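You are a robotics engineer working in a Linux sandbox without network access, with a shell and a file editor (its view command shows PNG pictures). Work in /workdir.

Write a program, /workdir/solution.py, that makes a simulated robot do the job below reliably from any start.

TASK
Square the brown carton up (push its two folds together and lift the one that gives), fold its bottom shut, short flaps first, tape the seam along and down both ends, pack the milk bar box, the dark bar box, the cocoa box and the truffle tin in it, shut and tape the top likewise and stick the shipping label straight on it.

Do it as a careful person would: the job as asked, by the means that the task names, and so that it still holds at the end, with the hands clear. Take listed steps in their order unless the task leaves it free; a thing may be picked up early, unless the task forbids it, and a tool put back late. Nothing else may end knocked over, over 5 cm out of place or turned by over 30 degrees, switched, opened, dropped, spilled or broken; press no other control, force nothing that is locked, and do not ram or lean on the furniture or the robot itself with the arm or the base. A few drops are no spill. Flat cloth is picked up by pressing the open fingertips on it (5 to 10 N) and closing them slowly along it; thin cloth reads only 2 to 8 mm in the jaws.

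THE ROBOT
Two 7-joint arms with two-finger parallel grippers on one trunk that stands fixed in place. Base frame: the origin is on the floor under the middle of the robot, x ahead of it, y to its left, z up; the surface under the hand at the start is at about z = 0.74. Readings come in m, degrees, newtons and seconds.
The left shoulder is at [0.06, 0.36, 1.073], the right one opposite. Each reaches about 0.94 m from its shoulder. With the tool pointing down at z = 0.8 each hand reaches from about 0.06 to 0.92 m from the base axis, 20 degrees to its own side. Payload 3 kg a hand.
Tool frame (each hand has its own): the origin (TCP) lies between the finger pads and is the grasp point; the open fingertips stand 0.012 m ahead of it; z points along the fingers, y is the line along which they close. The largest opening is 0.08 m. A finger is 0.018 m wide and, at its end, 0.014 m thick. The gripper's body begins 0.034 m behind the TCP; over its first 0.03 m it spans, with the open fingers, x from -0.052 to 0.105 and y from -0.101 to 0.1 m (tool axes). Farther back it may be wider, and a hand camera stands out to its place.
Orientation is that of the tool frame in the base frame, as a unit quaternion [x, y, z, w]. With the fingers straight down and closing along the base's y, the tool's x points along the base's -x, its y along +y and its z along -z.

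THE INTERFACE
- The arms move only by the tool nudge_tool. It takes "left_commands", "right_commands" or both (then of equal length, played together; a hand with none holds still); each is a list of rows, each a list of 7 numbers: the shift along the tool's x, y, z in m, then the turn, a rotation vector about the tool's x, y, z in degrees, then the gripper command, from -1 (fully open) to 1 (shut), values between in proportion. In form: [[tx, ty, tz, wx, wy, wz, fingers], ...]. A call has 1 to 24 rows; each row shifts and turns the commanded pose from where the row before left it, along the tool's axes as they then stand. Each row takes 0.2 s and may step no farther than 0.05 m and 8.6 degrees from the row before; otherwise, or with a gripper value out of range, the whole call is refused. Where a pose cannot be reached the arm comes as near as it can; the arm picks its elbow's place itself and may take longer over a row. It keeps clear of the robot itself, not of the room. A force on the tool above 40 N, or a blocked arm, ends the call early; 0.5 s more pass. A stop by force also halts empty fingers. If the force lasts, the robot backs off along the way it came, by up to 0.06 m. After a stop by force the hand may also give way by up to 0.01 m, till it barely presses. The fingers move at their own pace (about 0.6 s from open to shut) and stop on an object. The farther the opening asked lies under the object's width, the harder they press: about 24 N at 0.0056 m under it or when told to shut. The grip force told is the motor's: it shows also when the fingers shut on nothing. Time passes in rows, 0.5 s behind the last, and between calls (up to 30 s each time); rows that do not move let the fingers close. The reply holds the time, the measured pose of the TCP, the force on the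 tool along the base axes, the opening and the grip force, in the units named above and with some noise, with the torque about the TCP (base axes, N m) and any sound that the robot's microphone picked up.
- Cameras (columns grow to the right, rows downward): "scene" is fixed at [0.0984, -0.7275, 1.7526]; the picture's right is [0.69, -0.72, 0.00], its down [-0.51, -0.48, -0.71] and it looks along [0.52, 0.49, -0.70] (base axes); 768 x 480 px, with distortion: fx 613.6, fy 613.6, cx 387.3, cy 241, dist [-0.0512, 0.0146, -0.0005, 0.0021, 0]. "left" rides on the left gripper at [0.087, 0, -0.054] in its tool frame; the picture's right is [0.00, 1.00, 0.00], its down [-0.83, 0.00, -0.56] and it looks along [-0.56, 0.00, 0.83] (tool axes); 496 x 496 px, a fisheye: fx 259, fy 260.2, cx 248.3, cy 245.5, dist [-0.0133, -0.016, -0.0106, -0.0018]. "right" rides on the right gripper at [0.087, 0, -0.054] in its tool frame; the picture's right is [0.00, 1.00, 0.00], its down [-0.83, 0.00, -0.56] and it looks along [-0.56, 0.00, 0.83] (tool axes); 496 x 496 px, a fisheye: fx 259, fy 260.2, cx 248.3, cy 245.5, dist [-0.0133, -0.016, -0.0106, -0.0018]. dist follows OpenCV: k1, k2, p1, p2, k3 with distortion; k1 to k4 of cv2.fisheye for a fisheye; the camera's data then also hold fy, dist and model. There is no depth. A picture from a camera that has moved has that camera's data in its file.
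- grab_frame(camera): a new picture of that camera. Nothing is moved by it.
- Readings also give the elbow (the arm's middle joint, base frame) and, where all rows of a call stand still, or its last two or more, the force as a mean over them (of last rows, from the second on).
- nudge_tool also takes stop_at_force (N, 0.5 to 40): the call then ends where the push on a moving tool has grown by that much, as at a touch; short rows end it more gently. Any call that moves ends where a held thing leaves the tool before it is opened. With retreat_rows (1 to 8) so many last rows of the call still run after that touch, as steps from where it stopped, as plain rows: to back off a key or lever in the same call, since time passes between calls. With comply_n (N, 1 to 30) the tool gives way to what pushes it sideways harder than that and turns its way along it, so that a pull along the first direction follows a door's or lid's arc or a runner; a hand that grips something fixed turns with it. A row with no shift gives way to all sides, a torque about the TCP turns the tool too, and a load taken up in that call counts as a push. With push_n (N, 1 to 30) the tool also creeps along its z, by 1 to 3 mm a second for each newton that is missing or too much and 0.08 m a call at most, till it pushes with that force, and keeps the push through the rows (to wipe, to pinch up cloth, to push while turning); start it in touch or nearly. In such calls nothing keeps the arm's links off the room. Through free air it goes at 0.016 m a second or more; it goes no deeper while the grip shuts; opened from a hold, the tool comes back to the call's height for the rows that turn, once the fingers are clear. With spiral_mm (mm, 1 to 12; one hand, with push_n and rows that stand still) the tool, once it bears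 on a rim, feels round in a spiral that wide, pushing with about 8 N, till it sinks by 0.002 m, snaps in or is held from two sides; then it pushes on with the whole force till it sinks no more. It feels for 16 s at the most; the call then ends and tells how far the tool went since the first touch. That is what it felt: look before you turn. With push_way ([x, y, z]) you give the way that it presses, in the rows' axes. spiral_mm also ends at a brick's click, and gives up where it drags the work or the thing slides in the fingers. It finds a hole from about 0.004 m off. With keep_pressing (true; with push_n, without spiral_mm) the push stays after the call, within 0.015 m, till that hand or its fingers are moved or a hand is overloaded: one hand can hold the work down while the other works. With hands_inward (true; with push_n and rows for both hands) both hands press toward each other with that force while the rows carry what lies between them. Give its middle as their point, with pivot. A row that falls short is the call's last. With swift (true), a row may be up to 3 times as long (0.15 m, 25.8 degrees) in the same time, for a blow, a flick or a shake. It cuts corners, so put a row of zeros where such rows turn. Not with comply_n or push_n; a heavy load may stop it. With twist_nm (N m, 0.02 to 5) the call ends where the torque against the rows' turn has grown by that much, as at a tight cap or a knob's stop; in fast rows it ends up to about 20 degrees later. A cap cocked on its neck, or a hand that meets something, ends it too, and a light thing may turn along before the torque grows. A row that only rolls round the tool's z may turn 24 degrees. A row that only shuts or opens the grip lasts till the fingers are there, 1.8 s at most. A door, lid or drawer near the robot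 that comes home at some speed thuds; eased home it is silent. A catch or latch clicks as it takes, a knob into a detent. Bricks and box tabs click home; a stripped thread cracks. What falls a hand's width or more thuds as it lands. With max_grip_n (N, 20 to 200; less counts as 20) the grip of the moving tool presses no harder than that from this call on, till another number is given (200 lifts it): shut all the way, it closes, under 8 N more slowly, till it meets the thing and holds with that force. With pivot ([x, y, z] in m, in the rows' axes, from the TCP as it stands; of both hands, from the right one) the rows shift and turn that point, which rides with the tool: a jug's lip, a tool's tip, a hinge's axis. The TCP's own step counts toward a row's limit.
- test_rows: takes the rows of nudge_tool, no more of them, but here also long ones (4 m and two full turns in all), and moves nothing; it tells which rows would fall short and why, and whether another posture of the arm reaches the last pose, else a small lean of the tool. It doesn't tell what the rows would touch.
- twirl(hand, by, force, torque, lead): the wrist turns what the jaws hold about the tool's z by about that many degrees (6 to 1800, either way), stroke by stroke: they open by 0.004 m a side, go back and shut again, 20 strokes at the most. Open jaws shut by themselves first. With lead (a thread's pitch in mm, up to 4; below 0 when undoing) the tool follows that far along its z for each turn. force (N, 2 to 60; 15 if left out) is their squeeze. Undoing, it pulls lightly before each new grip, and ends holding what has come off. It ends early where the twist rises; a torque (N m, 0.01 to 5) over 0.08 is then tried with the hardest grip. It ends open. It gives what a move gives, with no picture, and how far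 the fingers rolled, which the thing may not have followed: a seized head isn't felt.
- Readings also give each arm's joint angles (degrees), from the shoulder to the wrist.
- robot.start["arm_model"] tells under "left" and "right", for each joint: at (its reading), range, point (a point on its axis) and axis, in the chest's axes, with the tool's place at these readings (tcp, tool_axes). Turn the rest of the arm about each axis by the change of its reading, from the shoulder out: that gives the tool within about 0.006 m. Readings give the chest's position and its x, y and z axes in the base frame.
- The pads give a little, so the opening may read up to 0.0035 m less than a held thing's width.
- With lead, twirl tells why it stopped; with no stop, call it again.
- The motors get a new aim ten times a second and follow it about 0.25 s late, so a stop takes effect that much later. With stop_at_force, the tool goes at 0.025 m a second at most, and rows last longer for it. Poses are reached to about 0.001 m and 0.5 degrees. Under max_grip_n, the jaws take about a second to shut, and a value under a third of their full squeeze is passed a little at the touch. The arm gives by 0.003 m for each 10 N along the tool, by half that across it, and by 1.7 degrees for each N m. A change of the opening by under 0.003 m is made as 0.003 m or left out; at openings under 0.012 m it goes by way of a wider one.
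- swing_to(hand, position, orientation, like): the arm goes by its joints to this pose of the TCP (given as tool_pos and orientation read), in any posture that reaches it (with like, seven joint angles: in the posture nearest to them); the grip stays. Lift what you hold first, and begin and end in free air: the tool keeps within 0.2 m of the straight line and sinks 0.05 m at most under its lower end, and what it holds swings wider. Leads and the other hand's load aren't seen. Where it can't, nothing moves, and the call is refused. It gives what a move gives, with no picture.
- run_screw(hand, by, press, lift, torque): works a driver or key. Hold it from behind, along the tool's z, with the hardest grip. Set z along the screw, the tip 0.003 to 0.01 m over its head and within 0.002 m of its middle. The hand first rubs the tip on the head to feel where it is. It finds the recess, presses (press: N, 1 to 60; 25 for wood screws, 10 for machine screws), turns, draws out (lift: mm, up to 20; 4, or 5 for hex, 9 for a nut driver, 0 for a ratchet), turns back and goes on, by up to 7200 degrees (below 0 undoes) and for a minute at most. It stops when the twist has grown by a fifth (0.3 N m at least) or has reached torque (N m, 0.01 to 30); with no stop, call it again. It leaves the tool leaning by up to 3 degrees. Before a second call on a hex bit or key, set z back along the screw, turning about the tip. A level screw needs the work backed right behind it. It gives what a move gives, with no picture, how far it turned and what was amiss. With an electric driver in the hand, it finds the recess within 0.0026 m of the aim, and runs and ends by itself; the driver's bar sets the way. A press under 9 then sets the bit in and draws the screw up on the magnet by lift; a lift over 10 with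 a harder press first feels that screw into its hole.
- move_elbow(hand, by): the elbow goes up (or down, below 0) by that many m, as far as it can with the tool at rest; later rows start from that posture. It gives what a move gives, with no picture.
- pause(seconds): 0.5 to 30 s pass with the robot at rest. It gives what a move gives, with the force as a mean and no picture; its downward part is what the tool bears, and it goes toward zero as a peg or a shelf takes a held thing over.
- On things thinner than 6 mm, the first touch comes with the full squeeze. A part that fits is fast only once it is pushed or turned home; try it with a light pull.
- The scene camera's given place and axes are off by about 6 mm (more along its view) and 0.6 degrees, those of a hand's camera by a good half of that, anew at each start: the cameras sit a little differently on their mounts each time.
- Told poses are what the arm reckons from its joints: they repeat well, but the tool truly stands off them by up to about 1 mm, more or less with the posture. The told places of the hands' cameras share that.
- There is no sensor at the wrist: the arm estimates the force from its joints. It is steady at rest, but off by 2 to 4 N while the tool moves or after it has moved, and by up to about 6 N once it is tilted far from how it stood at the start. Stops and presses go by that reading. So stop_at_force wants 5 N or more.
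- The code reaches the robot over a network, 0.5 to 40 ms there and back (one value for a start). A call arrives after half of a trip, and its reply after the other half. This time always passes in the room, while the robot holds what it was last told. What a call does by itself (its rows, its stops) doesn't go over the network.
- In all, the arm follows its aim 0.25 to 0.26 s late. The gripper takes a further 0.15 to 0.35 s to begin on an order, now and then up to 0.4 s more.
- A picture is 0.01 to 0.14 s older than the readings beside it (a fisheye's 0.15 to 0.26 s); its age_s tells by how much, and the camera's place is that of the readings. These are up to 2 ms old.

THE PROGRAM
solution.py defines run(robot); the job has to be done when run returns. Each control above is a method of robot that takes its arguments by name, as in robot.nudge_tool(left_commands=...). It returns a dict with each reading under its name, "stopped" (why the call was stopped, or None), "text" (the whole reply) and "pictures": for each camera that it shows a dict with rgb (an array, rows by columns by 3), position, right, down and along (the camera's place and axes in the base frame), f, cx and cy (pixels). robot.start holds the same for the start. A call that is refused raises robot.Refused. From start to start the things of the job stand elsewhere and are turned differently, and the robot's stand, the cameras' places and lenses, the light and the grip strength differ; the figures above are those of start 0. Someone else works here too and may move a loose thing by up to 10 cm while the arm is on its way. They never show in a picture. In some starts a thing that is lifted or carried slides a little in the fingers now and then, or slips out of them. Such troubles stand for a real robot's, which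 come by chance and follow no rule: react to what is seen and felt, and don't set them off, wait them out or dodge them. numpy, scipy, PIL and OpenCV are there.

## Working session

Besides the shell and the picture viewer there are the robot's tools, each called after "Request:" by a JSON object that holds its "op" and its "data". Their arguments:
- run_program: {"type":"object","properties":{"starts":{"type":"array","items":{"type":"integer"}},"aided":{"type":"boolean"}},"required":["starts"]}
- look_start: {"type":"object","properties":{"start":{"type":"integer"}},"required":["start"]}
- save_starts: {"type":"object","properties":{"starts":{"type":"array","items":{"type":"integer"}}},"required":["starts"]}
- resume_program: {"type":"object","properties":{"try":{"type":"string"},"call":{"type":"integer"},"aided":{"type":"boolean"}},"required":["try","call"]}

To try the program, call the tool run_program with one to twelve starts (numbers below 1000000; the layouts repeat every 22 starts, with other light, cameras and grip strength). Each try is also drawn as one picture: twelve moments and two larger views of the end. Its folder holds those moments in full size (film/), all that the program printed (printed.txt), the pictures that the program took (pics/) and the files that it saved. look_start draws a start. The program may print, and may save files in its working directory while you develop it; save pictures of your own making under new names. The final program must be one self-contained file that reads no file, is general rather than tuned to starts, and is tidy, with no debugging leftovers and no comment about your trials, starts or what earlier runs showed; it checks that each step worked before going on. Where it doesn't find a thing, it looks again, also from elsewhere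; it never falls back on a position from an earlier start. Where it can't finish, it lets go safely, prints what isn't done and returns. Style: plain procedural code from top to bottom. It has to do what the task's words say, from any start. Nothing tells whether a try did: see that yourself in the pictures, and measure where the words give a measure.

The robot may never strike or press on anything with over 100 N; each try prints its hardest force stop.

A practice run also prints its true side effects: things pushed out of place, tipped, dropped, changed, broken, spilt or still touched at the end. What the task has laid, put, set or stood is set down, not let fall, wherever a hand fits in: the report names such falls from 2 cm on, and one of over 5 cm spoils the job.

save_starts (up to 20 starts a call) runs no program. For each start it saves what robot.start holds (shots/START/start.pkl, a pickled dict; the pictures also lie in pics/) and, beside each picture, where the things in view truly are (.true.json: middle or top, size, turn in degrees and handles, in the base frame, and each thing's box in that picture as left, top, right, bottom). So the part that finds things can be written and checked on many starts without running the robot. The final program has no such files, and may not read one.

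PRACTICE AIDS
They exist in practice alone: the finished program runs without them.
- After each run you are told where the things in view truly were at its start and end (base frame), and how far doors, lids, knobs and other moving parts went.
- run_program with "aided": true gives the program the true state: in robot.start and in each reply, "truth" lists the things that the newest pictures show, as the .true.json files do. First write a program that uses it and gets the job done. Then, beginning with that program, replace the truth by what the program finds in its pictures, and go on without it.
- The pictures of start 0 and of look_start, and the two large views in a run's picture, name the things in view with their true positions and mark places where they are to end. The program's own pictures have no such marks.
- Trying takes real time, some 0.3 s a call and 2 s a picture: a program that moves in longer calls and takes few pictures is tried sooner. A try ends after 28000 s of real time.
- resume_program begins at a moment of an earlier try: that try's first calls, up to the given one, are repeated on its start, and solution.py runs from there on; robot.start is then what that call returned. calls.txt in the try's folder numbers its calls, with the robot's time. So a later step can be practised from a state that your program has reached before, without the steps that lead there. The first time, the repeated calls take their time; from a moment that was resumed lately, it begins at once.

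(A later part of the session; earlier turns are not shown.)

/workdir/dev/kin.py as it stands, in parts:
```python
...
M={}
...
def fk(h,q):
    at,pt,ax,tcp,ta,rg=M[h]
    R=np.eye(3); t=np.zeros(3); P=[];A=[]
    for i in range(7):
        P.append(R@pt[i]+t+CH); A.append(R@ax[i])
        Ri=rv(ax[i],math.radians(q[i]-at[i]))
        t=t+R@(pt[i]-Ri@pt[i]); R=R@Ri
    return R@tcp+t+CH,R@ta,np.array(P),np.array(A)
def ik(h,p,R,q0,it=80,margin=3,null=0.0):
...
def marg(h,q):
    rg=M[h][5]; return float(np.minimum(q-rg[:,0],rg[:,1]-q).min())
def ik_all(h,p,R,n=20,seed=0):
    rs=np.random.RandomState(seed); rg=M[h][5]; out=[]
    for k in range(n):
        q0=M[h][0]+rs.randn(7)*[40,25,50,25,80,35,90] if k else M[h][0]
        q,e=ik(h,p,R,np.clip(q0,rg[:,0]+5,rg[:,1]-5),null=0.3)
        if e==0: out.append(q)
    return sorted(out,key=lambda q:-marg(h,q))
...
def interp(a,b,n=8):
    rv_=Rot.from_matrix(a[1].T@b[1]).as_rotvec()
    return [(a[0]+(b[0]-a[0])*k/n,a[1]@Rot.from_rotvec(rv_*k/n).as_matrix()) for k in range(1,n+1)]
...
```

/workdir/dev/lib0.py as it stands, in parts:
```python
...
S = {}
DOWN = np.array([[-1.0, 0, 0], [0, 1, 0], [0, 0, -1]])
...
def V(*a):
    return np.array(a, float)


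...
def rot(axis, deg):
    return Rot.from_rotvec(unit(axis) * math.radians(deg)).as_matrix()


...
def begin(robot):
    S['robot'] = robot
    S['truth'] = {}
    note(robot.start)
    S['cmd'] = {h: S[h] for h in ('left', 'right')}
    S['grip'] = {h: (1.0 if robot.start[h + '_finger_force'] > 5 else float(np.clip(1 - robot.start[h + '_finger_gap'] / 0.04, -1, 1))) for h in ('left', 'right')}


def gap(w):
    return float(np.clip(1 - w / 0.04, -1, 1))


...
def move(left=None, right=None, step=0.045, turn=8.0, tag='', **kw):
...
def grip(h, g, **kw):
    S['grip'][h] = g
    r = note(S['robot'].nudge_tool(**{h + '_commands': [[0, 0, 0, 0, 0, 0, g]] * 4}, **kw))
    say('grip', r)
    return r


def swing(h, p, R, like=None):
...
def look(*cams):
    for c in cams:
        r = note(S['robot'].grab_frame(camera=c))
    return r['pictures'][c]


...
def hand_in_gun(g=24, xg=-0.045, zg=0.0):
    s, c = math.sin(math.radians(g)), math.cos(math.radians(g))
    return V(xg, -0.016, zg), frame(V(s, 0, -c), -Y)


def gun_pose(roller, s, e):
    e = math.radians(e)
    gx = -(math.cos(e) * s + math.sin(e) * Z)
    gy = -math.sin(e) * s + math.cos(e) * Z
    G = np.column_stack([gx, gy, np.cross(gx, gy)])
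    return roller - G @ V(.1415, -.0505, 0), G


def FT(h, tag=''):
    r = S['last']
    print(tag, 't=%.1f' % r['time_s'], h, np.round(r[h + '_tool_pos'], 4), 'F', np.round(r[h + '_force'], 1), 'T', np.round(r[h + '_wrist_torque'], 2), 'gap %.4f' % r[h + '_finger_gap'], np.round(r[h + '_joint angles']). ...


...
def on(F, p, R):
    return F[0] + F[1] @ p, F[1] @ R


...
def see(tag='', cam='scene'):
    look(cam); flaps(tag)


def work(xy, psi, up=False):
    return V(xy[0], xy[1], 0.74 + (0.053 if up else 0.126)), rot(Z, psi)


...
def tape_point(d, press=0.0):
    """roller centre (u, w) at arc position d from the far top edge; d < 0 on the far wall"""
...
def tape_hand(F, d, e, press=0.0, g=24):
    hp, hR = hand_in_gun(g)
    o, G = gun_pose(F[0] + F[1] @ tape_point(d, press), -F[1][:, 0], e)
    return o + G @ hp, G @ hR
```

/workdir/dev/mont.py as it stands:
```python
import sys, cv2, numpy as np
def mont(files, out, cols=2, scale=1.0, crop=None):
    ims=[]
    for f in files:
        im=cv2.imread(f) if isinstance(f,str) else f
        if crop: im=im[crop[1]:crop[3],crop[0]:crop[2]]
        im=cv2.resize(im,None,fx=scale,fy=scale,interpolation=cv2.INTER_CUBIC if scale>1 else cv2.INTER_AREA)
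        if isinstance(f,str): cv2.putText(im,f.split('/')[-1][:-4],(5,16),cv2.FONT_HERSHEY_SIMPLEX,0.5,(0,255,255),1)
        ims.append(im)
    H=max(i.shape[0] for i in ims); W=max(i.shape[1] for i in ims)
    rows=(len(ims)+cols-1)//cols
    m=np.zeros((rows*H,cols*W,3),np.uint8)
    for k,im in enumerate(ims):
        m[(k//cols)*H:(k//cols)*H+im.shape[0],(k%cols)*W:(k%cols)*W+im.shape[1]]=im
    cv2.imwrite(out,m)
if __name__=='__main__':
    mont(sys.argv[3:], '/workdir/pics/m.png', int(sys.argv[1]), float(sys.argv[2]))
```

```bash
cd /workdir/dev; cat > k4.py <<'E'
from lib0 import *
import kin, sys
def best(h,P,q0):
    q=np.array(q0,float)
    for _ in range(4): q,e=kin.ik(h,*P,q,null=0.4)
    return q,e
for xy,psi in (((0.655,-0.205),-20),((0.70,-0.205),-20),((0.655,-0.205),-8),((0.68,-0.205),-45),((0.70,-0.205),-60),((0.72,-0.205),-90)):
  for up in (False,True):
    F=work(xy,psi,up)
    print(xy,psi,up)
    for d,e in ((-0.05,88),(0.1,70),(0.245,35),(0.315,32),(0.315,65)):
        P=tape_hand(F,d,e)
        qs=kin.ik_all('right',*P,n=10)
        print('   ',d,e,np.round(P[0],2),[(int(kin.marg('right',q)),np.round(q).astype(int).tolist()) for q in qs[:1]])
E
python3 k4.py
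```

```text
(0.655, -0.205) -20 False
    -0.05 88 [ 0.8  -0.26  1.06] [(67, [-13, 31, 13, 91, 71, 59, -115])]
    0.1 70 [ 0.66 -0.21  1.12] [(49, [22, 0, -17, 125, 89, 50, -140])]
    0.245 35 [ 0.42 -0.12  1.07] [(11, [92, -82, -87, 159, -153, 22, 15])]
    0.315 32 [ 0.41 -0.11  1.  ] [(4, [85, -40, -65, 164, 159, 33, 97])]
    0.315 65 [ 0.49 -0.15  1.05] [(30, [99, -65, -94, 144, -126, 0, 22])]
(0.655, -0.205) -20 True
    -0.05 88 [ 0.8  -0.26  0.98] [(62, [2, 37, -6, 91, 83, 64, -124])]
    0.1 70 [ 0.66 -0.21  1.04] [(47, [-26, 8, 32, 126, 93, 47, -150])]
    0.245 35 [ 0.42 -0.12  0.99] [(8, [88, -40, -70, 161, 156, 30, 100])]
    0.315 32 [ 0.41 -0.11  0.92] [(8, [103, -27, -86, 165, 152, 50, 103])]
    0.315 65 [ 0.49 -0.15  0.98] [(21, [102, -77, -103, 143, -139, 5, 21])]
(0.7, -0.205) -20 False
    -0.05 88 [ 0.84 -0.26  1.06] [(58, [-13, 40, 15, 78, 66, 59, -110])]
    0.1 70 [ 0.7  -0.21  1.12] [(57, [11, 7, -7, 116, 88, 52, -138])]
    0.245 35 [ 0.47 -0.12  1.07] [(14, [-10, -29, 36, 159, 138, 47, -194])]
    0.315 32 [ 0.45 -0.11  1.  ] [(9, [92, -36, -73, 157, 154, 32, 102])]
    0.315 65 [ 0.54 -0.15  1.05] [(29, [82, -23, -61, 144, 106, 24, -169])]
(0.7, -0.205) -20 True
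    -0.05 88 [ 0.84 -0.26  0.98] [(54, [-6, 45, 5, 78, 75, 61, -117])]
    0.1 70 [ 0.7  -0.21  1.04] [(56, [-10, 14, 16, 118, 91, 48, -147])]
    0.245 35 [ 0.47 -0.12  0.99] [(11, [97, -40, -79, 153, 152, 28, 102])]
    0.315 32 [ 0.45 -0.11  0.92] [(15, [-69, 36, 83, 157, 149, 43, 98])]
    0.315 65 [ 0.54 -0.15  0.98] [(28, [78, -2, -63, 146, 117, 45, -175])]
(0.655, -0.205) -8 False
    -0.05 88 [ 0.81 -0.23  1.06] [(60, [-12, 39, 14, 79, 63, 69, -113])]
    0.1 70 [ 0.66 -0.21  1.12] [(54, [15, 5, -14, 119, 81, 64, -140])]
    0.245 35 [ 0.41 -0.17  1.07] [(19, [84, -68, -66, 155, 143, -4, 100])]
    0.315 32 [ 0.39 -0.17  1.  ] [(13, [84, -85, -108, 159, -151, 2, -14])]
    0.315 65 [ 0.48 -0.18  1.05] [(20, [-7, -18, 13, 154, 94, 61, -158])]
(0.655, -0.205) -8 True
    -0.05 88 [ 0.81 -0.23  0.98] [(55, [2, 44, -6, 79, 76, 74, -121])]
    0.1 70 [ 0.66 -0.21  1.04] [(52, [10, 11, -9, 121, 85, 63, -149])]
    0.245 35 [ 0.41 -0.17  0.99] [(15, [87, -83, -107, 155, -148, 0, -11])]
    0.315 32 [ 0.39 -0.17  0.92] [(8, [-91, 83, 75, 154, 155, 2, 45])]
    0.315 65 [ 0.48 -0.18  0.98] [(20, [87, -33, -77, 153, 86, 28, -172])]
(0.68, -0.205) -45 False
    -0.05 88 [ 0.79 -0.31  1.06] [(69, [-16, 22, 16, 105, 90, 37, -120])]
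    0.1 70 [ 0.68 -0.21  1.12] [(49, [-23, 1, 37, 123, 114, 22, -147])]
    0.245 35 [ 0.51 -0.03  1.07] [(13, [112, -33, -73, 146, -150, 46, 72])]
    0.315 32 [ 0.49 -0.02  1.  ] [(9, [105, -1, -63, 145, -155, 45, 104])]
    0.315 65 [ 0.56 -0.08  1.05] [(17, [113, -67, -87, 140, -146, 35, 58])]
(0.68, -0.205) -45 True
    -0.05 88 [ 0.79 -0.31  0.98] [(67, [-16, 29, 17, 104, 96, 36, -131])]
    0.1 70 [ 0.68 -0.21  1.04] [(37, [23, 7, -10, 124, 126, 28, -160])]
    0.245 35 [ 0.51 -0.03  0.99] [(4, [8, 0, 31, 144, -159, 42, 110])]
    0.315 32 [ 0.49 -0.02  0.92] [(6, [43, 10, 0, 145, -157, 55, 110])]
    0.315 65 [ 0.56 -0.08  0.98] [(4, [116, -74, -96, 140, -159, 38, 61])]
(0.7, -0.205) -60 False
    -0.05 88 [ 0.78 -0.34  1.06] [(56, [-13, 19, 15, 108, 107, 24, -128])]
    0.1 70 [ 0.7  -0.21  1.12] [(31, [-69, 47, 86, 117, -133, 17, 67])]
    0.245 35 [0.58 0.01 1.07] [(34, [4, 6, 36, 128, -130, 41, 85])]
    0.315 32 [0.57 0.02 1.  ] [(30, [20, 14, 25, 129, -133, 51, 88])]
    0.315 65 [ 0.61 -0.06  1.05] [(22, [-54, 42, 87, 130, -142, 40, 84])]
(0.7, -0.205) -60 True
    -0.05 88 [ 0.78 -0.34  0.98] [(48, [-27, 28, 31, 107, 115, 21, -145])]
    0.1 70 [ 0.7  -0.21  1.04] [(18, [-66, 59, 83, 120, -146, 24, 69])]
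    0.245 35 [0.58 0.01 0.99] [(27, [17, 13, 25, 129, -136, 48, 92])]
    0.315 32 [0.57 0.02 0.92] [(25, [24, 23, 21, 128, -138, 58, 93])]
    0.315 65 [ 0.61 -0.06  0.98] [(11, [-48, 52, 79, 131, -153, 48, 86])]
(0.72, -0.205) -90 False
    -0.05 88 [ 0.72 -0.36  1.06] [(24, [-80, 58, 86, 123, -140, 36, 89])]
    0.1 70 [ 0.72 -0.21  1.12] [(33, [88, 50, -77, 109, 116, 0, -83])]
    0.245 35 [0.72 0.04 1.07] [(56, [23, 33, 23, 92, -103, 67, 62])]
    0.315 32 [0.72 0.06 1.  ] [(54, [29, 42, 19, 88, -105, 69, 65])]
    0.315 65 [ 0.72 -0.03  1.05] [(27, [95, 72, -76, 108, 52, 4, -2])]
(0.72, -0.205) -90 True
    -0.05 88 [ 0.72 -0.36  0.98] [(12, [-77, 67, 81, 124, -151, 40, 91])]
    0.1 70 [ 0.72 -0.21  1.04] [(32, [89, 67, -78, 111, 131, 9, -84])]
    0.245 35 [0.72 0.04 0.99] [(50, [25, 39, 21, 92, -107, 68, 69])]
    0.315 32 [0.72 0.06 0.92] [(48, [31, 49, 16, 86, -107, 69, 70])]
    0.315 65 [ 0.72 -0.03  0.98] [(23, [92, 75, -70, 108, 48, -2, 6])]
```

```bash
cd /workdir/dev; cat > k5.py <<'E'
from lib0 import *
import kin, sys
def sols(h,P,n,seed=0):
    rs=np.random.RandomState(seed); rg=kin.M[h][5]; out=[]
    for k in range(n):
        q0=rs.uniform(rg[:,0]+25,rg[:,1]-25); q0[3]=110; q0[5]=rs.uniform(0,90); q0[1]=rs.uniform(-40,80)
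        q,e=kin.ik(h,*P,q0,margin=8,it=60)
        if e==0 and not any(np.abs(q-s).max()<25 for s in out): out.append(q)
    return out
def run(h,P,n=30,m=5,top=3):
    path=[P[0]]
    for a,b in zip(P,P[1:]): path+=kin.interp(a,b,m)
    res=[]
    for q in sols(h,P[0],n):
        qs=[q];ok=True
        for p in path[1:]:
            q,e=kin.ik(h,*p,q,it=25)
            if e>0 or np.abs(q-qs[-1]).max()>30: ok=False;break
            qs.append(q)
        if ok:
            el=np.array([kin.fk(h,x)[2][3] for x in qs])
            res.append((min(kin.marg(h,x) for x in qs),qs[0],qs[-1],el[:,2].min(),np.abs(np.diff(qs,axis=0)).max()))
    res.sort(key=lambda r:-r[0])
    return ['m%.0f %s %s elz%.2f j%.0f'%(r[0],np.round(r[1]).astype(int).tolist(),np.round(r[2]).astype(int).tolist(),r[3],r[4]) for r in res[:top]]
if __name__=='__main__':
  for xy,psi in (((0.70,-0.205),-10),((0.66,-0.205),-45),((0.66,-0.205),-60),((0.66,-0.205),-75),((0.66,-0.205),-90),((0.70,-0.205),-90)):
   for up in (False,True):
    F=work(xy,psi,up)
    P=[tape_hand(F,d,e) for d,e in ((-0.05,85),(0,85),(0.1,70),(0.245,32),(0.315,32),(0.315,65))]
    print(xy,psi,up); print('\n'.join('    '+s for s in run('right',P)),flush=True)
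E
time python3 k5.py
```

```text
(0.7, -0.205) -10 False

(0.7, -0.205) -10 True
    m3 [-37, 65, 58, 75, 20, 49, -102] [-81, 64, 92, 152, 39, 0, -141] elz1.03 j12
    m3 [-25, 54, 36, 73, 45, 57, -113] [-82, -31, 86, 148, 113, 83, -163] elz1.20 j17
    m3 [-44, 81, 77, 75, -11, 48, -87] [-81, 67, 89, 154, 19, -1, -126] elz1.06 j19
(0.66, -0.205) -45 False
    m3 [-71, 91, 89, 111, -84, 24, -13] [-69, 71, 95, 144, -146, 38, 57] elz1.07 j15
(0.66, -0.205) -45 True

(0.66, -0.205) -60 False
    m10 [-108, -42, 98, 122, 127, 56, -115] [-58, -60, 91, 131, 149, 22, -117] elz1.08 j9
    m9 [-78, 90, 90, 117, -116, 26, 23] [-58, 73, 95, 140, -146, 61, 63] elz1.07 j10
    m3 [-61, 30, 71, 112, 117, 5, -156] [-59, -53, 92, 129, 153, 19, -127] elz1.09 j21
(0.66, -0.205) -60 True
    m3 [-76, 89, 81, 114, -126, 18, 30] [-55, 76, 86, 141, -157, 62, 67] elz1.07 j11
    m3 [113, -63, -110, 105, -155, 0, 84] [129, -46, -98, 138, -152, 50, 91] elz1.19 j14
(0.66, -0.205) -75 False
    m27 [-84, 70, 88, 125, -137, 27, 66] [-45, 43, 88, 129, -131, 61, 85] elz1.18 j15
    m5 [-97, -42, 93, 128, 136, 41, -113] [-70, -63, 101, 115, 134, 3, -93] elz1.15 j13
    m3 [84, 48, -89, 129, 137, 45, -108] [111, 66, -80, 117, 130, 5, -86] elz1.16 j15
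(0.66, -0.205) -75 True
    m8 [-84, 91, 85, 127, -147, 35, 55] [-43, 74, 85, 133, -152, 79, 74] elz1.06 j12
    m3 [65, 28, -66, 127, 147, 36, -137] [106, 68, -75, 112, 161, 3, -115] elz1.06 j16
    m3 [-106, -42, 104, 129, 146, 43, -124] [-74, -68, 105, 112, 161, 3, -116] elz1.06 j11
(0.66, -0.205) -90 False
    m21 [-89, 78, 95, 138, -142, 53, 72] [-33, 56, 86, 119, -131, 84, 81] elz1.14 j13
    m8 [90, -34, -89, 132, -144, 27, 111] [92, 30, -66, 115, -85, 21, 100] elz1.26 j14
    m3 [-88, -77, 87, 136, 141, 43, -79] [-75, -69, 102, 120, 49, 2, 1] elz1.03 j17
(0.66, -0.205) -90 True
    m9 [-88, 90, 86, 139, -155, 56, 70] [-32, 75, 84, 121, -147, 93, 77] elz1.07 j12
    m3 [91, 89, -85, 137, 153, 46, -76] [101, 71, -72, 121, 33, -5, 20] elz1.03 j24
(0.7, -0.205) -90 False
    m23 [-83, 68, 91, 129, -141, 46, 79] [-29, 52, 79, 112, -129, 76, 81] elz1.19 j13
    m3 [-95, -65, 91, 127, 140, 35, -88] [-82, -69, 104, 112, 47, 2, 1] elz1.04 j22
    m3 [85, 91, -94, 130, 142, 50, -67] [98, 69, -76, 112, 47, 2, 1] elz1.04 j18
(0.7, -0.205) -90 True
    m10 [-82, 87, 86, 131, -154, 53, 71] [-30, 74, 82, 114, -147, 87, 76] elz1.08 j11
    m3 [85, 91, -86, 129, 152, 46, -74] [95, 71, -71, 114, 30, -5, 21] elz1.03 j24
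real	0m4.890s
user	0m4.855s
sys	0m0.074s
```

```bash
cd /workdir/dev; cat ../runs/013_start11/printed.txt | cut -c1-170; cat > e21.py <<'E'

def run(robot):
    begin(robot)
    F = work(V(0.651, -0.2065), -20)
    S['grip'] = {'left': gap(0.06), 'right': gap(0.06)}
    hold = lambda w: on(F, V(-0.08, 0, w) + rot(Y, -25) @ V(0, 0, 0.0158), rot(Y, -25) @ DOWN)
    o, G = V(0.819, -0.595, 0.769), rot(Z, -14)
    hp, hR = hand_in_gun()
    p, R = o + G @ hp, G @ hR
    move(right=[(V(0.62, -0.45, 1.03), S['right'][1])], tag=None)
    move(left=[hold(0.14), hold(0.11)], tag=None)
    move(left=[hold(0.0505)], step=0.008, tag='hold'); see()
    swing('right', p + Z * 0.12, R, like=[-20, 50, 5, 95, -20, 30, -170])
    move(right=[(p - R[:, 2] * 0.06, R, gap(0.06)), (p, R)], step=0.02, tag='down')
    grip('right', 1)
    move(right=[(p + Z * 0.15, R)], step=0.02, tag='lift')
    P = tape_hand(F, -0.05, 84, press=-0.02)
    swing('right', P[0] + V(-0.03, -0.12, 0), P[1], like=[-1, 31, -2, 91, 78, 64, -117])
    move(right=[P], tag='at'); FT('right')
    look('scene', 'right', 'left'); print(S['truth'].get('red tape gun'), gun_pose(F[0] + F[1] @ tape_point(-0.05, -0.02), -F[1][:, 0], 84))
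E
cat lib0.py e21.py > ../solution.py
```

```text
[ 0.7105 -0.2838  0.875 ] [[-0.0498  0.996   0.0739]
 [ 0.869   0.0797 -0.4884]
 [-0.4923  0.0398 -0.8695]]
obs t=18.1 | l [ 0.6982 -0.2437  0.892 ] F[-1.3  2.2  1.8] gap 0.0800/0 | r [ 0.7817 -0.3594  0.9739] F[-2.2  1.3 -3.8] gap 0.0218/23
    >> left hand out of reach, approached as far as the arm can: row 16 (row 16: the arm is stretched; short by 0.004 m and 0.0 degrees)
touch t=20.8 | l [ 0.6981 -0.244   0.8913] F[-2.2  2.1  1.7] gap 0.0800/0 | r [ 0.7815 -0.3604  0.9544] F[-3.6  1.8 -2.6] gap 0.0218/23
    >> stopped in row 1 (right hand): the force on the tool changed by as much as was asked; the commanded pose now lies on the row's line, as far along as t
 t=20.8 right [ 0.7815 -0.3604  0.9544] F [-3.6  1.8 -2.6] T [ 0.02 -0.01 -0.24] gap 0.0218 [-40, 48, 37, 88, 48, 60, -129] stopped in row 1 (right hand): the force on th
dz -0.0002575080662858831
d=0.000 t=21.5 right [ 0.7817 -0.3605  0.9542] F [-3.   1.8  1.9] T [ 0.01 -0.02 -0.2 ] gap 0.0218 [-40, 48, 37, 88, 48, 60, -128] 
d=0.005 t=22.4 right [ 0.7772 -0.3594  0.9544] F [-1.6  0.4  1.3] T [ 0.32 -0.36 -0.15] gap 0.0218 [-41, 47, 37, 89, 48, 60, -129] 
d=0.010 t=23.1 right [ 0.7719 -0.3589  0.9542] F [-0.5  1.9  2.7] T [ 0.12 -0.24 -0.29] gap 0.0218 [-42, 46, 38, 91, 48, 60, -130] 
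d=0.020 t=24.0 right [ 0.7624 -0.3573  0.9544] F [-0.9  0.2  4.3] T [ 0.25 -0.21 -0.15] gap 0.0218 [-43, 45, 38, 93, 49, 59, -131] 
d=0.040 t=25.5 right [ 0.7422 -0.3536  0.9545] F [-1.  -1.1  3.4] T [ 0.31 -0.38 -0.27] gap 0.0218 [-45, 42, 39, 98, 51, 58, -133] 
d=0.070 t=27.2 right [ 0.7132 -0.3491  0.9547] F [-0.6 -0.8  5.6] T [ 0.25 -0.23 -0.04] gap 0.0218 [-48, 38, 41, 106, 54, 57, -136] 
d=0.100 t=29.1 right [ 0.6835 -0.3437  0.955 ] F [-0.9  2.5  3.8] T [-0.07 -0.16 -0.19] gap 0.0218 [-50, 33, 42, 112, 57, 57, -139] 
e=100 t=31.0 right [ 0.7468 -0.3544  0.9422] F [-4.8  0.6  1.5] T [ 0.    0.13 -0.28] gap 0.0221 [-40, 47, 34, 89, 45, 69, -110] 
e=120 t=32.9 right [ 0.8033 -0.3642  0.9083] F [-3.5 -0.2  0.6] T [ 0.1   0.22 -0.1 ] gap 0.0221 [-29, 69, 29, 53, 38, 87, -83] 
None t=34.3 | l [ 0.698 -0.244  0.891] F[-2.4  3.   1.8] gap 0.0800/0 | r [ 0.813 -0.367  0.894] F[-2.6  1.7  0.7] gap 0.0221/23
    >> right hand out of reach, approached as far as the arm can: row 3 (row 3: the arm is stretched; short by 0.006 m and 2.0 degrees)
e=135 t=34.3 right [ 0.813 -0.367  0.894] F [-2.6  1.7  0.7] T [ 0.41  0.44 -0.26] gap 0.0221 [-23, 85, 29, 24, 37, 98, -72] 
None t=35.0 | l [ 0.6979 -0.2441  0.8913] F[-2.6  3.3  1.7] gap 0.0800/0 | r [ 0.8129 -0.3665  0.894 ] F[-4.8  0.7  0.9] gap 0.0221/22
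    >> right hand out of reach, approached as far as the arm can: row 1 (row 1: the arm is stretched; short by 0.009 m and 3.0 degrees)
e=145 t=35.0 right [ 0.8129 -0.3665  0.894 ] F [-4.8  0.7  0.9] T [ 0.45  0.33 -0.33] gap 0.0221 [-23, 84, 29, 26, 37, 98, -72] 
None t=35.7 | l [ 0.698  -0.2441  0.8914] F[-2.4  3.4  1.6] gap 0.0800/0 | r [ 0.8129 -0.3666  0.894 ] F[-4.7  0.6  0.9] gap 0.0221/23
    >> right hand out of reach, approached as far as the arm can: row 1 (row 1: the arm is stretched; short by 0.01 m and 3.0 degrees)
e=155 t=35.7 right [ 0.8129 -0.3666  0.894 ] F [-4.7  0.6  0.9] T [ 0.43  0.31 -0.33] gap 0.0221 [-23, 84, 29, 26, 37, 98, -72] 
```

Request:
{"op": "resume_program", "data": {"try": "025_start11", "call": 99, "aided": true}}

```text
start 11: the program ran to its end; ended at 156 s after 13 calls; force stops 0; side effects: pk carton back bottom is still touched; pk carton front bottom is still touched; pk gun is still touched; picture: runs/026_start11/film.png
truly, at the start (base frame, m): brown carton middle [0.724, -0.2, 0.742], turned -84.0 degrees; milk bar box middle [0.609, 0.029, 0.758], turned 110.0 degrees; brown carton inside top [0.679, -0.204, 0.818], turned -84.0 degrees; dark bar box middle [0.73, 0.03, 0.758], turned 166.0 degrees; cocoa box middle [0.711, 0.191, 0.758], turned 106.0 degrees; truffle tin middle [0.608, 0.157, 0.758], turned -12.0 degrees; shipping label middle [0.909, 0.049, 0.815], turned -90.0 degrees; brown carton back bottom flap middle [0.65, -0.358, 0.751], turned to 0.0 degrees (shut 90.0, open 0.0); brown carton back wall middle [0.739, -0.349, 0.751], turned to 178.0 degrees (shut 90.0, open 0.0); brown carton front bottom flap middle [0.635, -0.208, 0.742], turned to 0.0 degrees (shut 90.0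, open 0.0); brown carton left bottom flap middle [0.636, -0.173, 0.748], turned to 0.0 degrees (shut 90.0, open 0.0); brown carton left wall middle [0.72, -0.165, 0.748], turned to 2.0 degrees (shut 90.0, open 0.0); brown carton back top flap middle [0.827, -0.34, 0.751], turned to 0.0 degrees (shut 90.0, open 0.0); brown carton front top flap middle [0.812, -0.191, 0.742], turned to 0.0 degrees (shut 90.0, open 0.0); brown carton left top flap middle [0.805, -0.156, 0.748], turned to 0.0 degrees (shut 90.0, open 0.0); red tape gun middle [0.819, -0.595, 0.769], turned -14.0 degrees
truly, at the end (base frame, m): brown carton middle [0.622, -0.279, 0.866], turned -20.0 degrees; milk bar box middle [0.609, 0.029, 0.758], turned 110.0 degrees; brown carton inside top [0.648, -0.206, 0.911], turned -20.0 degrees; dark bar box middle [0.73, 0.03, 0.758], turned 166.0 degrees; cocoa box middle [0.711, 0.191, 0.758], turned 106.0 degrees; truffle tin middle [0.608, 0.157, 0.758], turned -12.0 degrees; shipping label middle [0.909, 0.049, 0.815], turned -90.0 degrees; brown carton left bottom flap middle [0.581, -0.184, 0.913], turned to 89.6 degrees (shut 90.0, open 0.0); red tape gun middle [0.823, -0.267, 1.012], turned -1.0 degrees; brown carton left wall middle [0.545, -0.169, 0.866], turned to 87.8 degrees (shut 90.0, open 0.0); brown carton front bottom flap middle [0.635, -0.243, 0.92], turned to 85.1 degrees (shut 90.0, open 0.0); brown carton back bottom flap middle [0.666, -0.172, 0.92], turned to 85.2 degrees (shut 90.0, open 0.0); brown carton back wall middle [0.679, -0.136, 0.866], turned to 92.2 degrees (shut 90.0, open 0.0); brown carton left top flap middle [0.545, -0.169, 0.781], turned to -0.3 degrees (shut 90.0, open 0.0); brown carton right bottom flap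 middle [0.721, -0.231, 0.914], turned to 89.6 degrees (shut 90.0, open 0.0); brown carton front top flap middle [0.623, -0.278, 0.778], turned to 1.3 degrees (shut 90.0, open 0.0)
truly, parts that move: brown carton back bottom flap turns from 90 (shut) to 0 (open) degrees: 0 at the start, -29.2 to 85.2 on the way, 85.2 at the end; brown carton back wall turns from 90 (shut) to 0 (open) degrees: 178 at the start, 91.2 to 178 on the way, 92.2 at the end; brown carton front bottom flap turns from 90 (shut) to 0 (open) degrees: 0 at the start, -29 to 88.7 on the way, 85.1 at the end; brown carton left bottom flap turns from 90 (shut) to 0 (open) degrees: 0 at the start, 0 to 93.4 on the way, 89.6 at the end; brown carton left wall turns from 90 (shut) to 0 (open) degrees: 2 at the start, 2 to 88.8 on the way, 87.8 at the end; brown carton back top flap turns from 90 (shut) to 0 (open) degrees: 0 at the start, 0 to 4.6 on the way, 1.2 at the end; brown carton front top flap turns from 90 (shut) to 0 (open) degrees: 0 at the start, -0.2 to 6.1 on the way, 1.3 at the end; brown carton left top flap turns from 90 (shut) to 0 (open) degrees: 0 at the start, -0.3 to 0 on the way, -0.3 at the end
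hold t=142 |l 0.569 -0.178 0.938 F[-2, -1, 13] g58.9 |r 0.620 -0.449 1.030 F[1, 0, -1] g60.2
 KB=83 KW=92 FB=84 FT=2 LB=90 LT=-0 LW=88 RB=90 RW=88 ([0.622, -0.279, 0.866], -20.0, 90) F [-2, -1, 13] [1, 0, -1] g 58.9 60.2
swing t=146 |l 0.569 -0.177 0.938 F[0, 0, 11] g59.2 |r 0.771 -0.600 0.889 F[2, -1, -1] g60.2
    q [-31.7, 40.2, 13.8, 97.3, -15.9, 20.0, -175.1]
down t=148 |l 0.569 -0.177 0.937 F[-2, 0, 11] g59.2 |r 0.772 -0.599 0.769 F[1, -1, 0] g60.2
grip t=149 |l 0.569 -0.177 0.937 F[-1, 0, 10] g59.2 |r 0.771 -0.600 0.770 F[3, -2, 0] g22.1
lift t=152 |l 0.569 -0.177 0.937 F[-1, 0, 10] g59.2 |r 0.771 -0.599 0.919 F[0, 0, -4] g22.1
swing t=155 |l 0.569 -0.177 0.937 F[-1, 0, 10] g59.2 |r 0.772 -0.382 1.058 F[-2, 0, -6] g21.8
    q [-9.7, 28.5, -6.2, 93.4, 75.3, 73.0, -124.6]
at t=156 |l 0.570 -0.178 0.937 F[-1, -1, 11] g59.2 |r 0.801 -0.261 1.058 F[-2, 0, -3] g21.8
 t=155.8 right [ 0.8014 -0.261   1.0578] F [-1.9  0.1 -3.4] T [ 0.11 -0.06 -0.11] gap 0.0218 [-2, 30, -1, 91, 78, 62, -121] 
{'name': 'red tape gun', 'centre': [0.823, -0.267, 1.012], 'size': [0.307, 0.125, 0.058], 'yaw': -1.0, 'tilt': 92, 'foot_top_z': [0.852, 1.173], 'handles': [[0.796, -0.261, 1.103]]} (array([ 0.8211, -0.2684,  1.0148]), array([[ 0.0982,  0.9345, -0.342 ],
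       [-0.0358, -0.3401, -0.9397],
       [-0.9945,  0.1045,  0.    ]]))
```

```bash
cd /workdir/dev; tail -1 ../runs/026_start11/calls.txt; cat > e22.py <<'E'

def run(robot):
    begin(robot)
    F = work(V(0.650, -0.207), -20)
    hold = lambda w: on(F, V(-0.08, 0, w) + rot(Y, -25) @ V(0, 0, 0.0158), rot(Y, -25) @ DOWN)
    S['grip']['left'] = gap(0.03)
    move(left=[hold(0.052), hold(0.047)], step=0.001, tag='hold'); see()
    for pr in (-0.005, 0, 0.002, 0.004, 0.006):
        move(right=[tape_hand(F, -0.05, 84, press=pr)], step=0.004, tag=None); FT('right', pr)
    see('', 'right')
    for d in (-0.04, -0.02, 0):
        move(right=[tape_hand(F, d, 84, press=pr)], step=0.005, tag=None); FT('right', d)
    see('', 'right')
    move(right=[tape_hand(F, d, 84, press=pr) for d in np.linspace(0, 0.02, 8)], tag=None); FT('right', d)
    for d in (0.03, 0.05, 0.08):
        move(right=[tape_hand(F, d, 84, press=pr)], step=0.005, tag=None); FT('right', d)
    see('', 'right'); see('', 'left'); see()
E
cat lib0.py e22.py > ../solution.py
```

```text
112 155.9 s grab_frame
```

Request:
{"op": "resume_program", "data": {"try": "026_start11", "call": 112, "aided": true}}

```text
start 11: the program ran to its end; ended at 173 s after 19 calls; force stops 0; side effects: pk carton back bottom is still touched; pk carton front bottom is still touched; pk gun is still touched; picture: runs/027_start11/film.png
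truly, at the start (base frame, m): brown carton middle [0.724, -0.2, 0.742], turned -84.0 degrees; milk bar box middle [0.609, 0.029, 0.758], turned 110.0 degrees; brown carton inside top [0.679, -0.204, 0.818], turned -84.0 degrees; dark bar box middle [0.73, 0.03, 0.758], turned 166.0 degrees; cocoa box middle [0.711, 0.191, 0.758], turned 106.0 degrees; truffle tin middle [0.608, 0.157, 0.758], turned -12.0 degrees; shipping label middle [0.909, 0.049, 0.815], turned -90.0 degrees; brown carton back bottom flap middle [0.65, -0.358, 0.751], turned to 0.0 degrees (shut 90.0, open 0.0); brown carton back wall middle [0.739, -0.349, 0.751], turned to 178.0 degrees (shut 90.0, open 0.0); brown carton front bottom flap middle [0.635, -0.208, 0.742], turned to 0.0 degrees (shut 90.0, open 0.0); brown carton left bottom flap middle [0.636, -0.173, 0.748], turned to 0.0 degrees (shut 90.0, open 0.0); brown carton left wall middle [0.72, -0.165, 0.748], turned to 2.0 degrees (shut 90.0, open 0.0); brown carton back top flap middle [0.827, -0.34, 0.751], turned to 0.0 degrees (shut 90.0, open 0.0); brown carton front top flap middle [0.812, -0.191, 0.742], turned to 0.0 degrees (shut 90.0, open 0.0); brown carton left top flap middle [0.805, -0.156, 0.748], turned to 0.0 degrees (shut 90.0, open 0.0); red tape gun middle [0.819, -0.595, 0.769], turned -14.0 degrees
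truly, at the end (base frame, m): brown carton middle [0.622, -0.28, 0.866], turned -19.0 degrees; milk bar box middle [0.609, 0.029, 0.758], turned 110.0 degrees; brown carton inside top [0.647, -0.207, 0.911], turned -19.0 degrees; dark bar box middle [0.73, 0.03, 0.758], turned 166.0 degrees; cocoa box middle [0.711, 0.191, 0.758], turned 106.0 degrees; truffle tin middle [0.608, 0.157, 0.758], turned -12.0 degrees; shipping label middle [0.909, 0.049, 0.815], turned -90.0 degrees; brown carton left bottom flap middle [0.58, -0.185, 0.913], turned to 90.0 degrees (shut 90.0, open 0.0); brown carton left wall middle [0.545, -0.171, 0.866], turned to 87.5 degrees (shut 90.0, open 0.0); red tape gun middle [0.749, -0.242, 1.078], turned -18.0 degrees; brown carton front bottom flap middle [0.635, -0.244, 0.917], turned to 90.3 degrees (shut 90.0, open 0.0); brown carton back bottom flap middle [0.666, -0.173, 0.917], turned to 90.3 degrees (shut 90.0, open 0.0); brown carton back wall middle [0.679, -0.137, 0.866], turned to 92.5 degrees (shut 90.0, open 0.0); brown carton left top flap middle [0.545, -0.171, 0.781], turned to -0.3 degrees (shut 90.0, open 0.0); brown carton right bottom flap middle [0.72, -0.231, 0.913], turned to 90.0 degrees (shut 90.0, open 0.0); brown carton front top flap middle [0.622, -0.279, 0.778], turned to 1.7 degrees (shut 90.0, open 0.0)
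truly, parts that move: brown carton back bottom flap turns from 90 (shut) to 0 (open) degrees: 0 at the start, 0 to 90.3 on the way, 90.3 at the end; brown carton back wall turns from 90 (shut) to 0 (open) degrees: 178 at the start, 92.1 to 178 on the way, 92.5 at the end; brown carton front bottom flap turns from 90 (shut) to 0 (open) degrees: 0 at the start, 0 to 90.3 on the way, 90.3 at the end; brown carton left bottom flap turns from 90 (shut) to 0 (open) degrees: 0 at the start, 0 to 90 on the way, 90 at the end; brown carton left wall turns from 90 (shut) to 0 (open) degrees: 2 at the start, 2 to 87.8 on the way, 87.5 at the end; brown carton back top flap turns from 90 (shut) to 0 (open) degrees: 0 at the start, 0 to 1.6 on the way, 1.6 at the end; brown carton front top flap turns from 90 (shut) to 0 (open) degrees: 0 at the start, 0 to 1.9 on the way, 1.7 at the end; brown carton left top flap turns from 90 (shut) to 0 (open) degrees: 0 at the start, -0.3 to 0 on the way, -0.3 at the end
hold t=159 |l 0.570 -0.177 0.932 F[0, -1, 19] g31.0 |r 0.801 -0.261 1.058 F[-2, 0, -3] g21.8
 KB=90 KW=92 FB=90 FT=1 LB=90 LT=-0 LW=88 RB=90 RW=88 ([0.622, -0.279, 0.867], -19.0, 90) F [0, -1, 19] [-2, 0, -3] g 31.0 21.8
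-0.005 t=159.9 right [ 0.7867 -0.2569  1.0582] F [-2.2  1.3 -5.5] T [ 0.29 -0.2  -0.25] gap 0.0218 [-2, 28, -1, 95, 79, 62, -122] 
0 t=160.8 right [ 0.7824 -0.2551  1.0579] F [-1.9  1.2 -5.3] T [ 0.25 -0.23 -0.22] gap 0.0218 [-2, 27, -1, 96, 80, 61, -123] 
0.002 t=161.5 right [ 0.7809 -0.2547  1.0588] F [-0.9  0.1 -5.7] T [ 0.17 -0.39 -0.17] gap 0.0218 [-2, 26, 0, 97, 80, 61, -123] 
0.004 t=162.2 right [ 0.7794 -0.2543  1.0588] F [ 0.2 -0.8 -4.8] T [ 0.04 -0.61 -0.22] gap 0.0221 [-2, 26, 0, 97, 80, 61, -123] 
0.006 t=162.9 right [ 0.7776 -0.2543  1.0585] F [ 1.2 -0.1 -4.5] T [-0.13 -0.85 -0.21] gap 0.0221 [-2, 26, 0, 98, 80, 61, -124] 
 KB=90 KW=92 FB=90 FT=2 LB=90 LT=-0 LW=88 RB=90 RW=88 ([0.622, -0.279, 0.867], -19.0, 90) F [-2, 0, 20] [1, 0, -4] g 31.0 22.1
-0.04 t=164.0 right [ 0.7769 -0.2539  1.0679] F [ 2.4 -0.4 -4.4] T [-0.22 -0.64 -0.24] gap 0.0221 [-2, 25, 0, 98, 79, 61, -123] 
-0.02 t=165.3 right [ 0.7767 -0.2537  1.0876] F [ 1.7 -0.3 -5.1] T [-0.13 -0.8  -0.25] gap 0.0221 [-2, 24, -1, 97, 78, 61, -121] 
0 t=166.8 right [ 0.7773 -0.2537  1.1072] F [ 0.3  0.6 -4.7] T [-0.17 -0.74 -0.3 ] gap 0.0221 [-2, 23, -1, 96, 77, 62, -118] 
 KB=90 KW=92 FB=90 FT=2 LB=90 LT=-0 LW=88 RB=90 RW=88 ([0.621, -0.279, 0.867], -19.0, 90) F [-3, 1, 20] [0, 1, -5] g 31.0 22.1
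0 t=168.9 right [ 0.7707 -0.2512  1.1155] F [ 0.7 -0.7 -3.1] T [-0.13 -0.87 -0.29] gap 0.0221 [-2, 21, -1, 98, 77, 62, -119] 
0.03 t=170.0 right [ 0.7612 -0.2485  1.1153] F [ 3.  -0.7 -0.1] T [-0.08 -0.83 -0.26] gap 0.0230 [-2, 19, 0, 100, 78, 61, -120] 
0.05 t=171.5 right [ 0.7427 -0.2411  1.1156] F [ 4.2  0.2 -0.4] T [-0.07 -0.96 -0.26] gap 0.0253 [-1, 16, 0, 105, 79, 60, -121] 
0.08 t=173.2 right [ 0.7145 -0.2313  1.1175] F [4.  0.8 0.8] T [ 0.05 -1.06 -0.08] gap 0.0288 [-1, 11, 1, 111, 80, 59, -123] 
 KB=90 KW=92 FB=90 FT=2 LB=90 LT=-0 LW=88 RB=90 RW=88 ([0.622, -0.28, 0.866], -19.0, 90) F [1, -1, 18] [4, 1, 1] g 31.0 28.8
 KB=90 KW=92 FB=90 FT=2 LB=90 LT=-0 LW=88 RB=90 ([0.622, -0.28, 0.866], -19.0, 90) F [1, -1, 18] [4, 1, 1] g 31.0 28.8
 KB=90 KW=92 FB=90 FT=2 LB=90 LT=-0 LW=88 RB=90 ([0.622, -0.28, 0.866], -19.0, 90) F [1, -1, 18] [4, 1, 1] g 31.0 28.8
```

```bash
cd /workdir/dev; ls ../runs/027_start11/pics/*.png; python3 - <<'E'
import mont,glob,cv2
f=sorted(glob.glob('/workdir/runs/027_start11/pics/*.png'))
f=[x for x in f if '000_' not in x]
r=[x for x in f if 'right' in x][-3:]; l=[x for x in f if 'left' in x][-1:]; s=[x for x in f if 'scene' in x][-1]
im=cv2.resize(cv2.imread(s)[130:378,250:498],None,fx=2,fy=2,interpolation=cv2.INTER_CUBIC)
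mont.mont(r+l+[im],'/workdir/pics/m.png',3)
E
```

```text
../runs/027_start11/pics/146_left.png
../runs/027_start11/pics/148_scene.png
../runs/027_start11/pics/154_right.png
../runs/027_start11/pics/158_right.png
../runs/027_start11/pics/164_right.png
../runs/027_start11/pics/165_left.png
../runs/027_start11/pics/166_scene.png
```

View /workdir/pics/m.png

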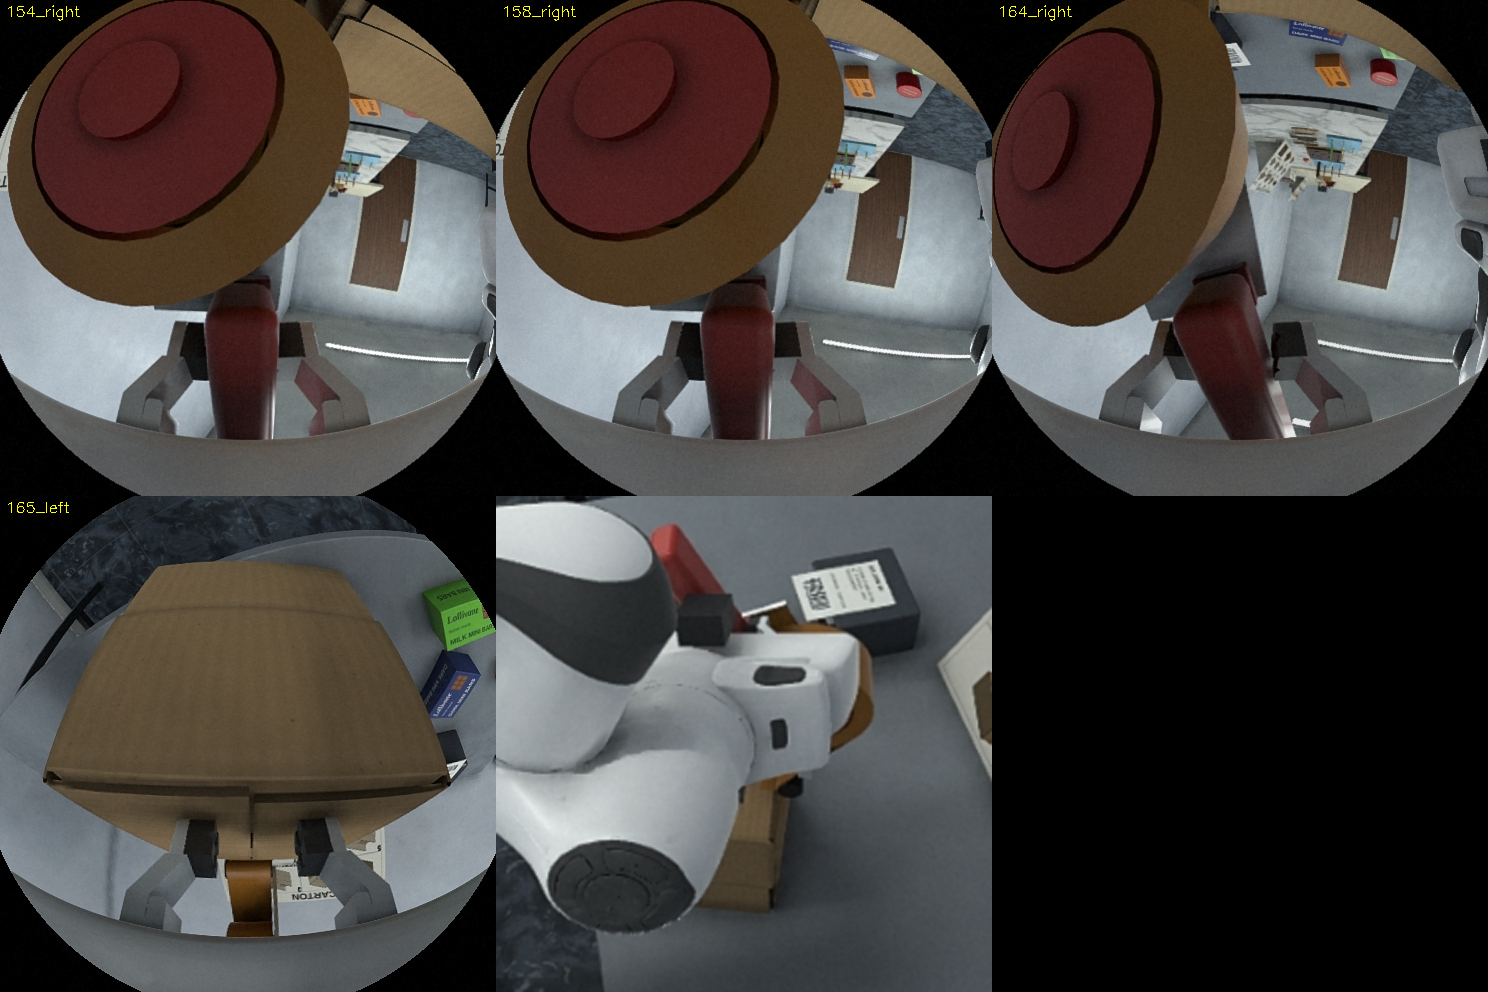

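```bash
cd /workdir/dev; sed -n '140,170p' ../runs/027_start11/calls.txt; cat > e23.py <<'E'

def run(robot):
    begin(robot)
    F = work(V(0.650, -0.207), -20)
    pr = lambda d: np.interp(d, [0, 0.012, 0.03, 0.04], [0.006, -0.001, -0.001, 0.0015])
    move(right=[tape_hand(F, d, 84, press=pr(d)) for d in np.linspace(0, 0.02, 8)], tag=None); FT('right')
    for d in (0.03, 0.04, 0.06, 0.09):
        move(right=[tape_hand(F, d, 84, press=pr(d))], step=0.005, tag=None); FT('right', d)
    see('', 'right'); see('', 'left'); see()
    p, R = S['cmd']['right']
    for z in (0.01, 0.03, 0.06):
        move(right=[(p + Z * z, R)], step=0.005, tag=None); FT('right', z)
    see('', 'left'); see()
E
cat lib0.py e23.py > ../solution.py
```

```text
(no output)
```

```bash
cd /workdir/dev; tail -22 ../runs/027_start11/calls.txt
```

```text
110 155.8 s grab_frame
111 155.8 s grab_frame
112 155.9 s grab_frame
113 158.6 s nudge_tool
114 158.6 s grab_frame
115 159.9 s nudge_tool
116 160.8 s nudge_tool
117 161.5 s nudge_tool
118 162.2 s nudge_tool
119 162.9 s nudge_tool
120 162.9 s grab_frame
121 164.0 s nudge_tool
122 165.3 s nudge_tool
123 166.8 s nudge_tool
124 166.8 s grab_frame
125 168.9 s nudge_tool
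126 170.0 s nudge_tool
127 171.5 s nudge_tool
128 173.2 s nudge_tool
129 173.2 s grab_frame
130 173.2 s grab_frame
131 173.3 s grab_frame
```

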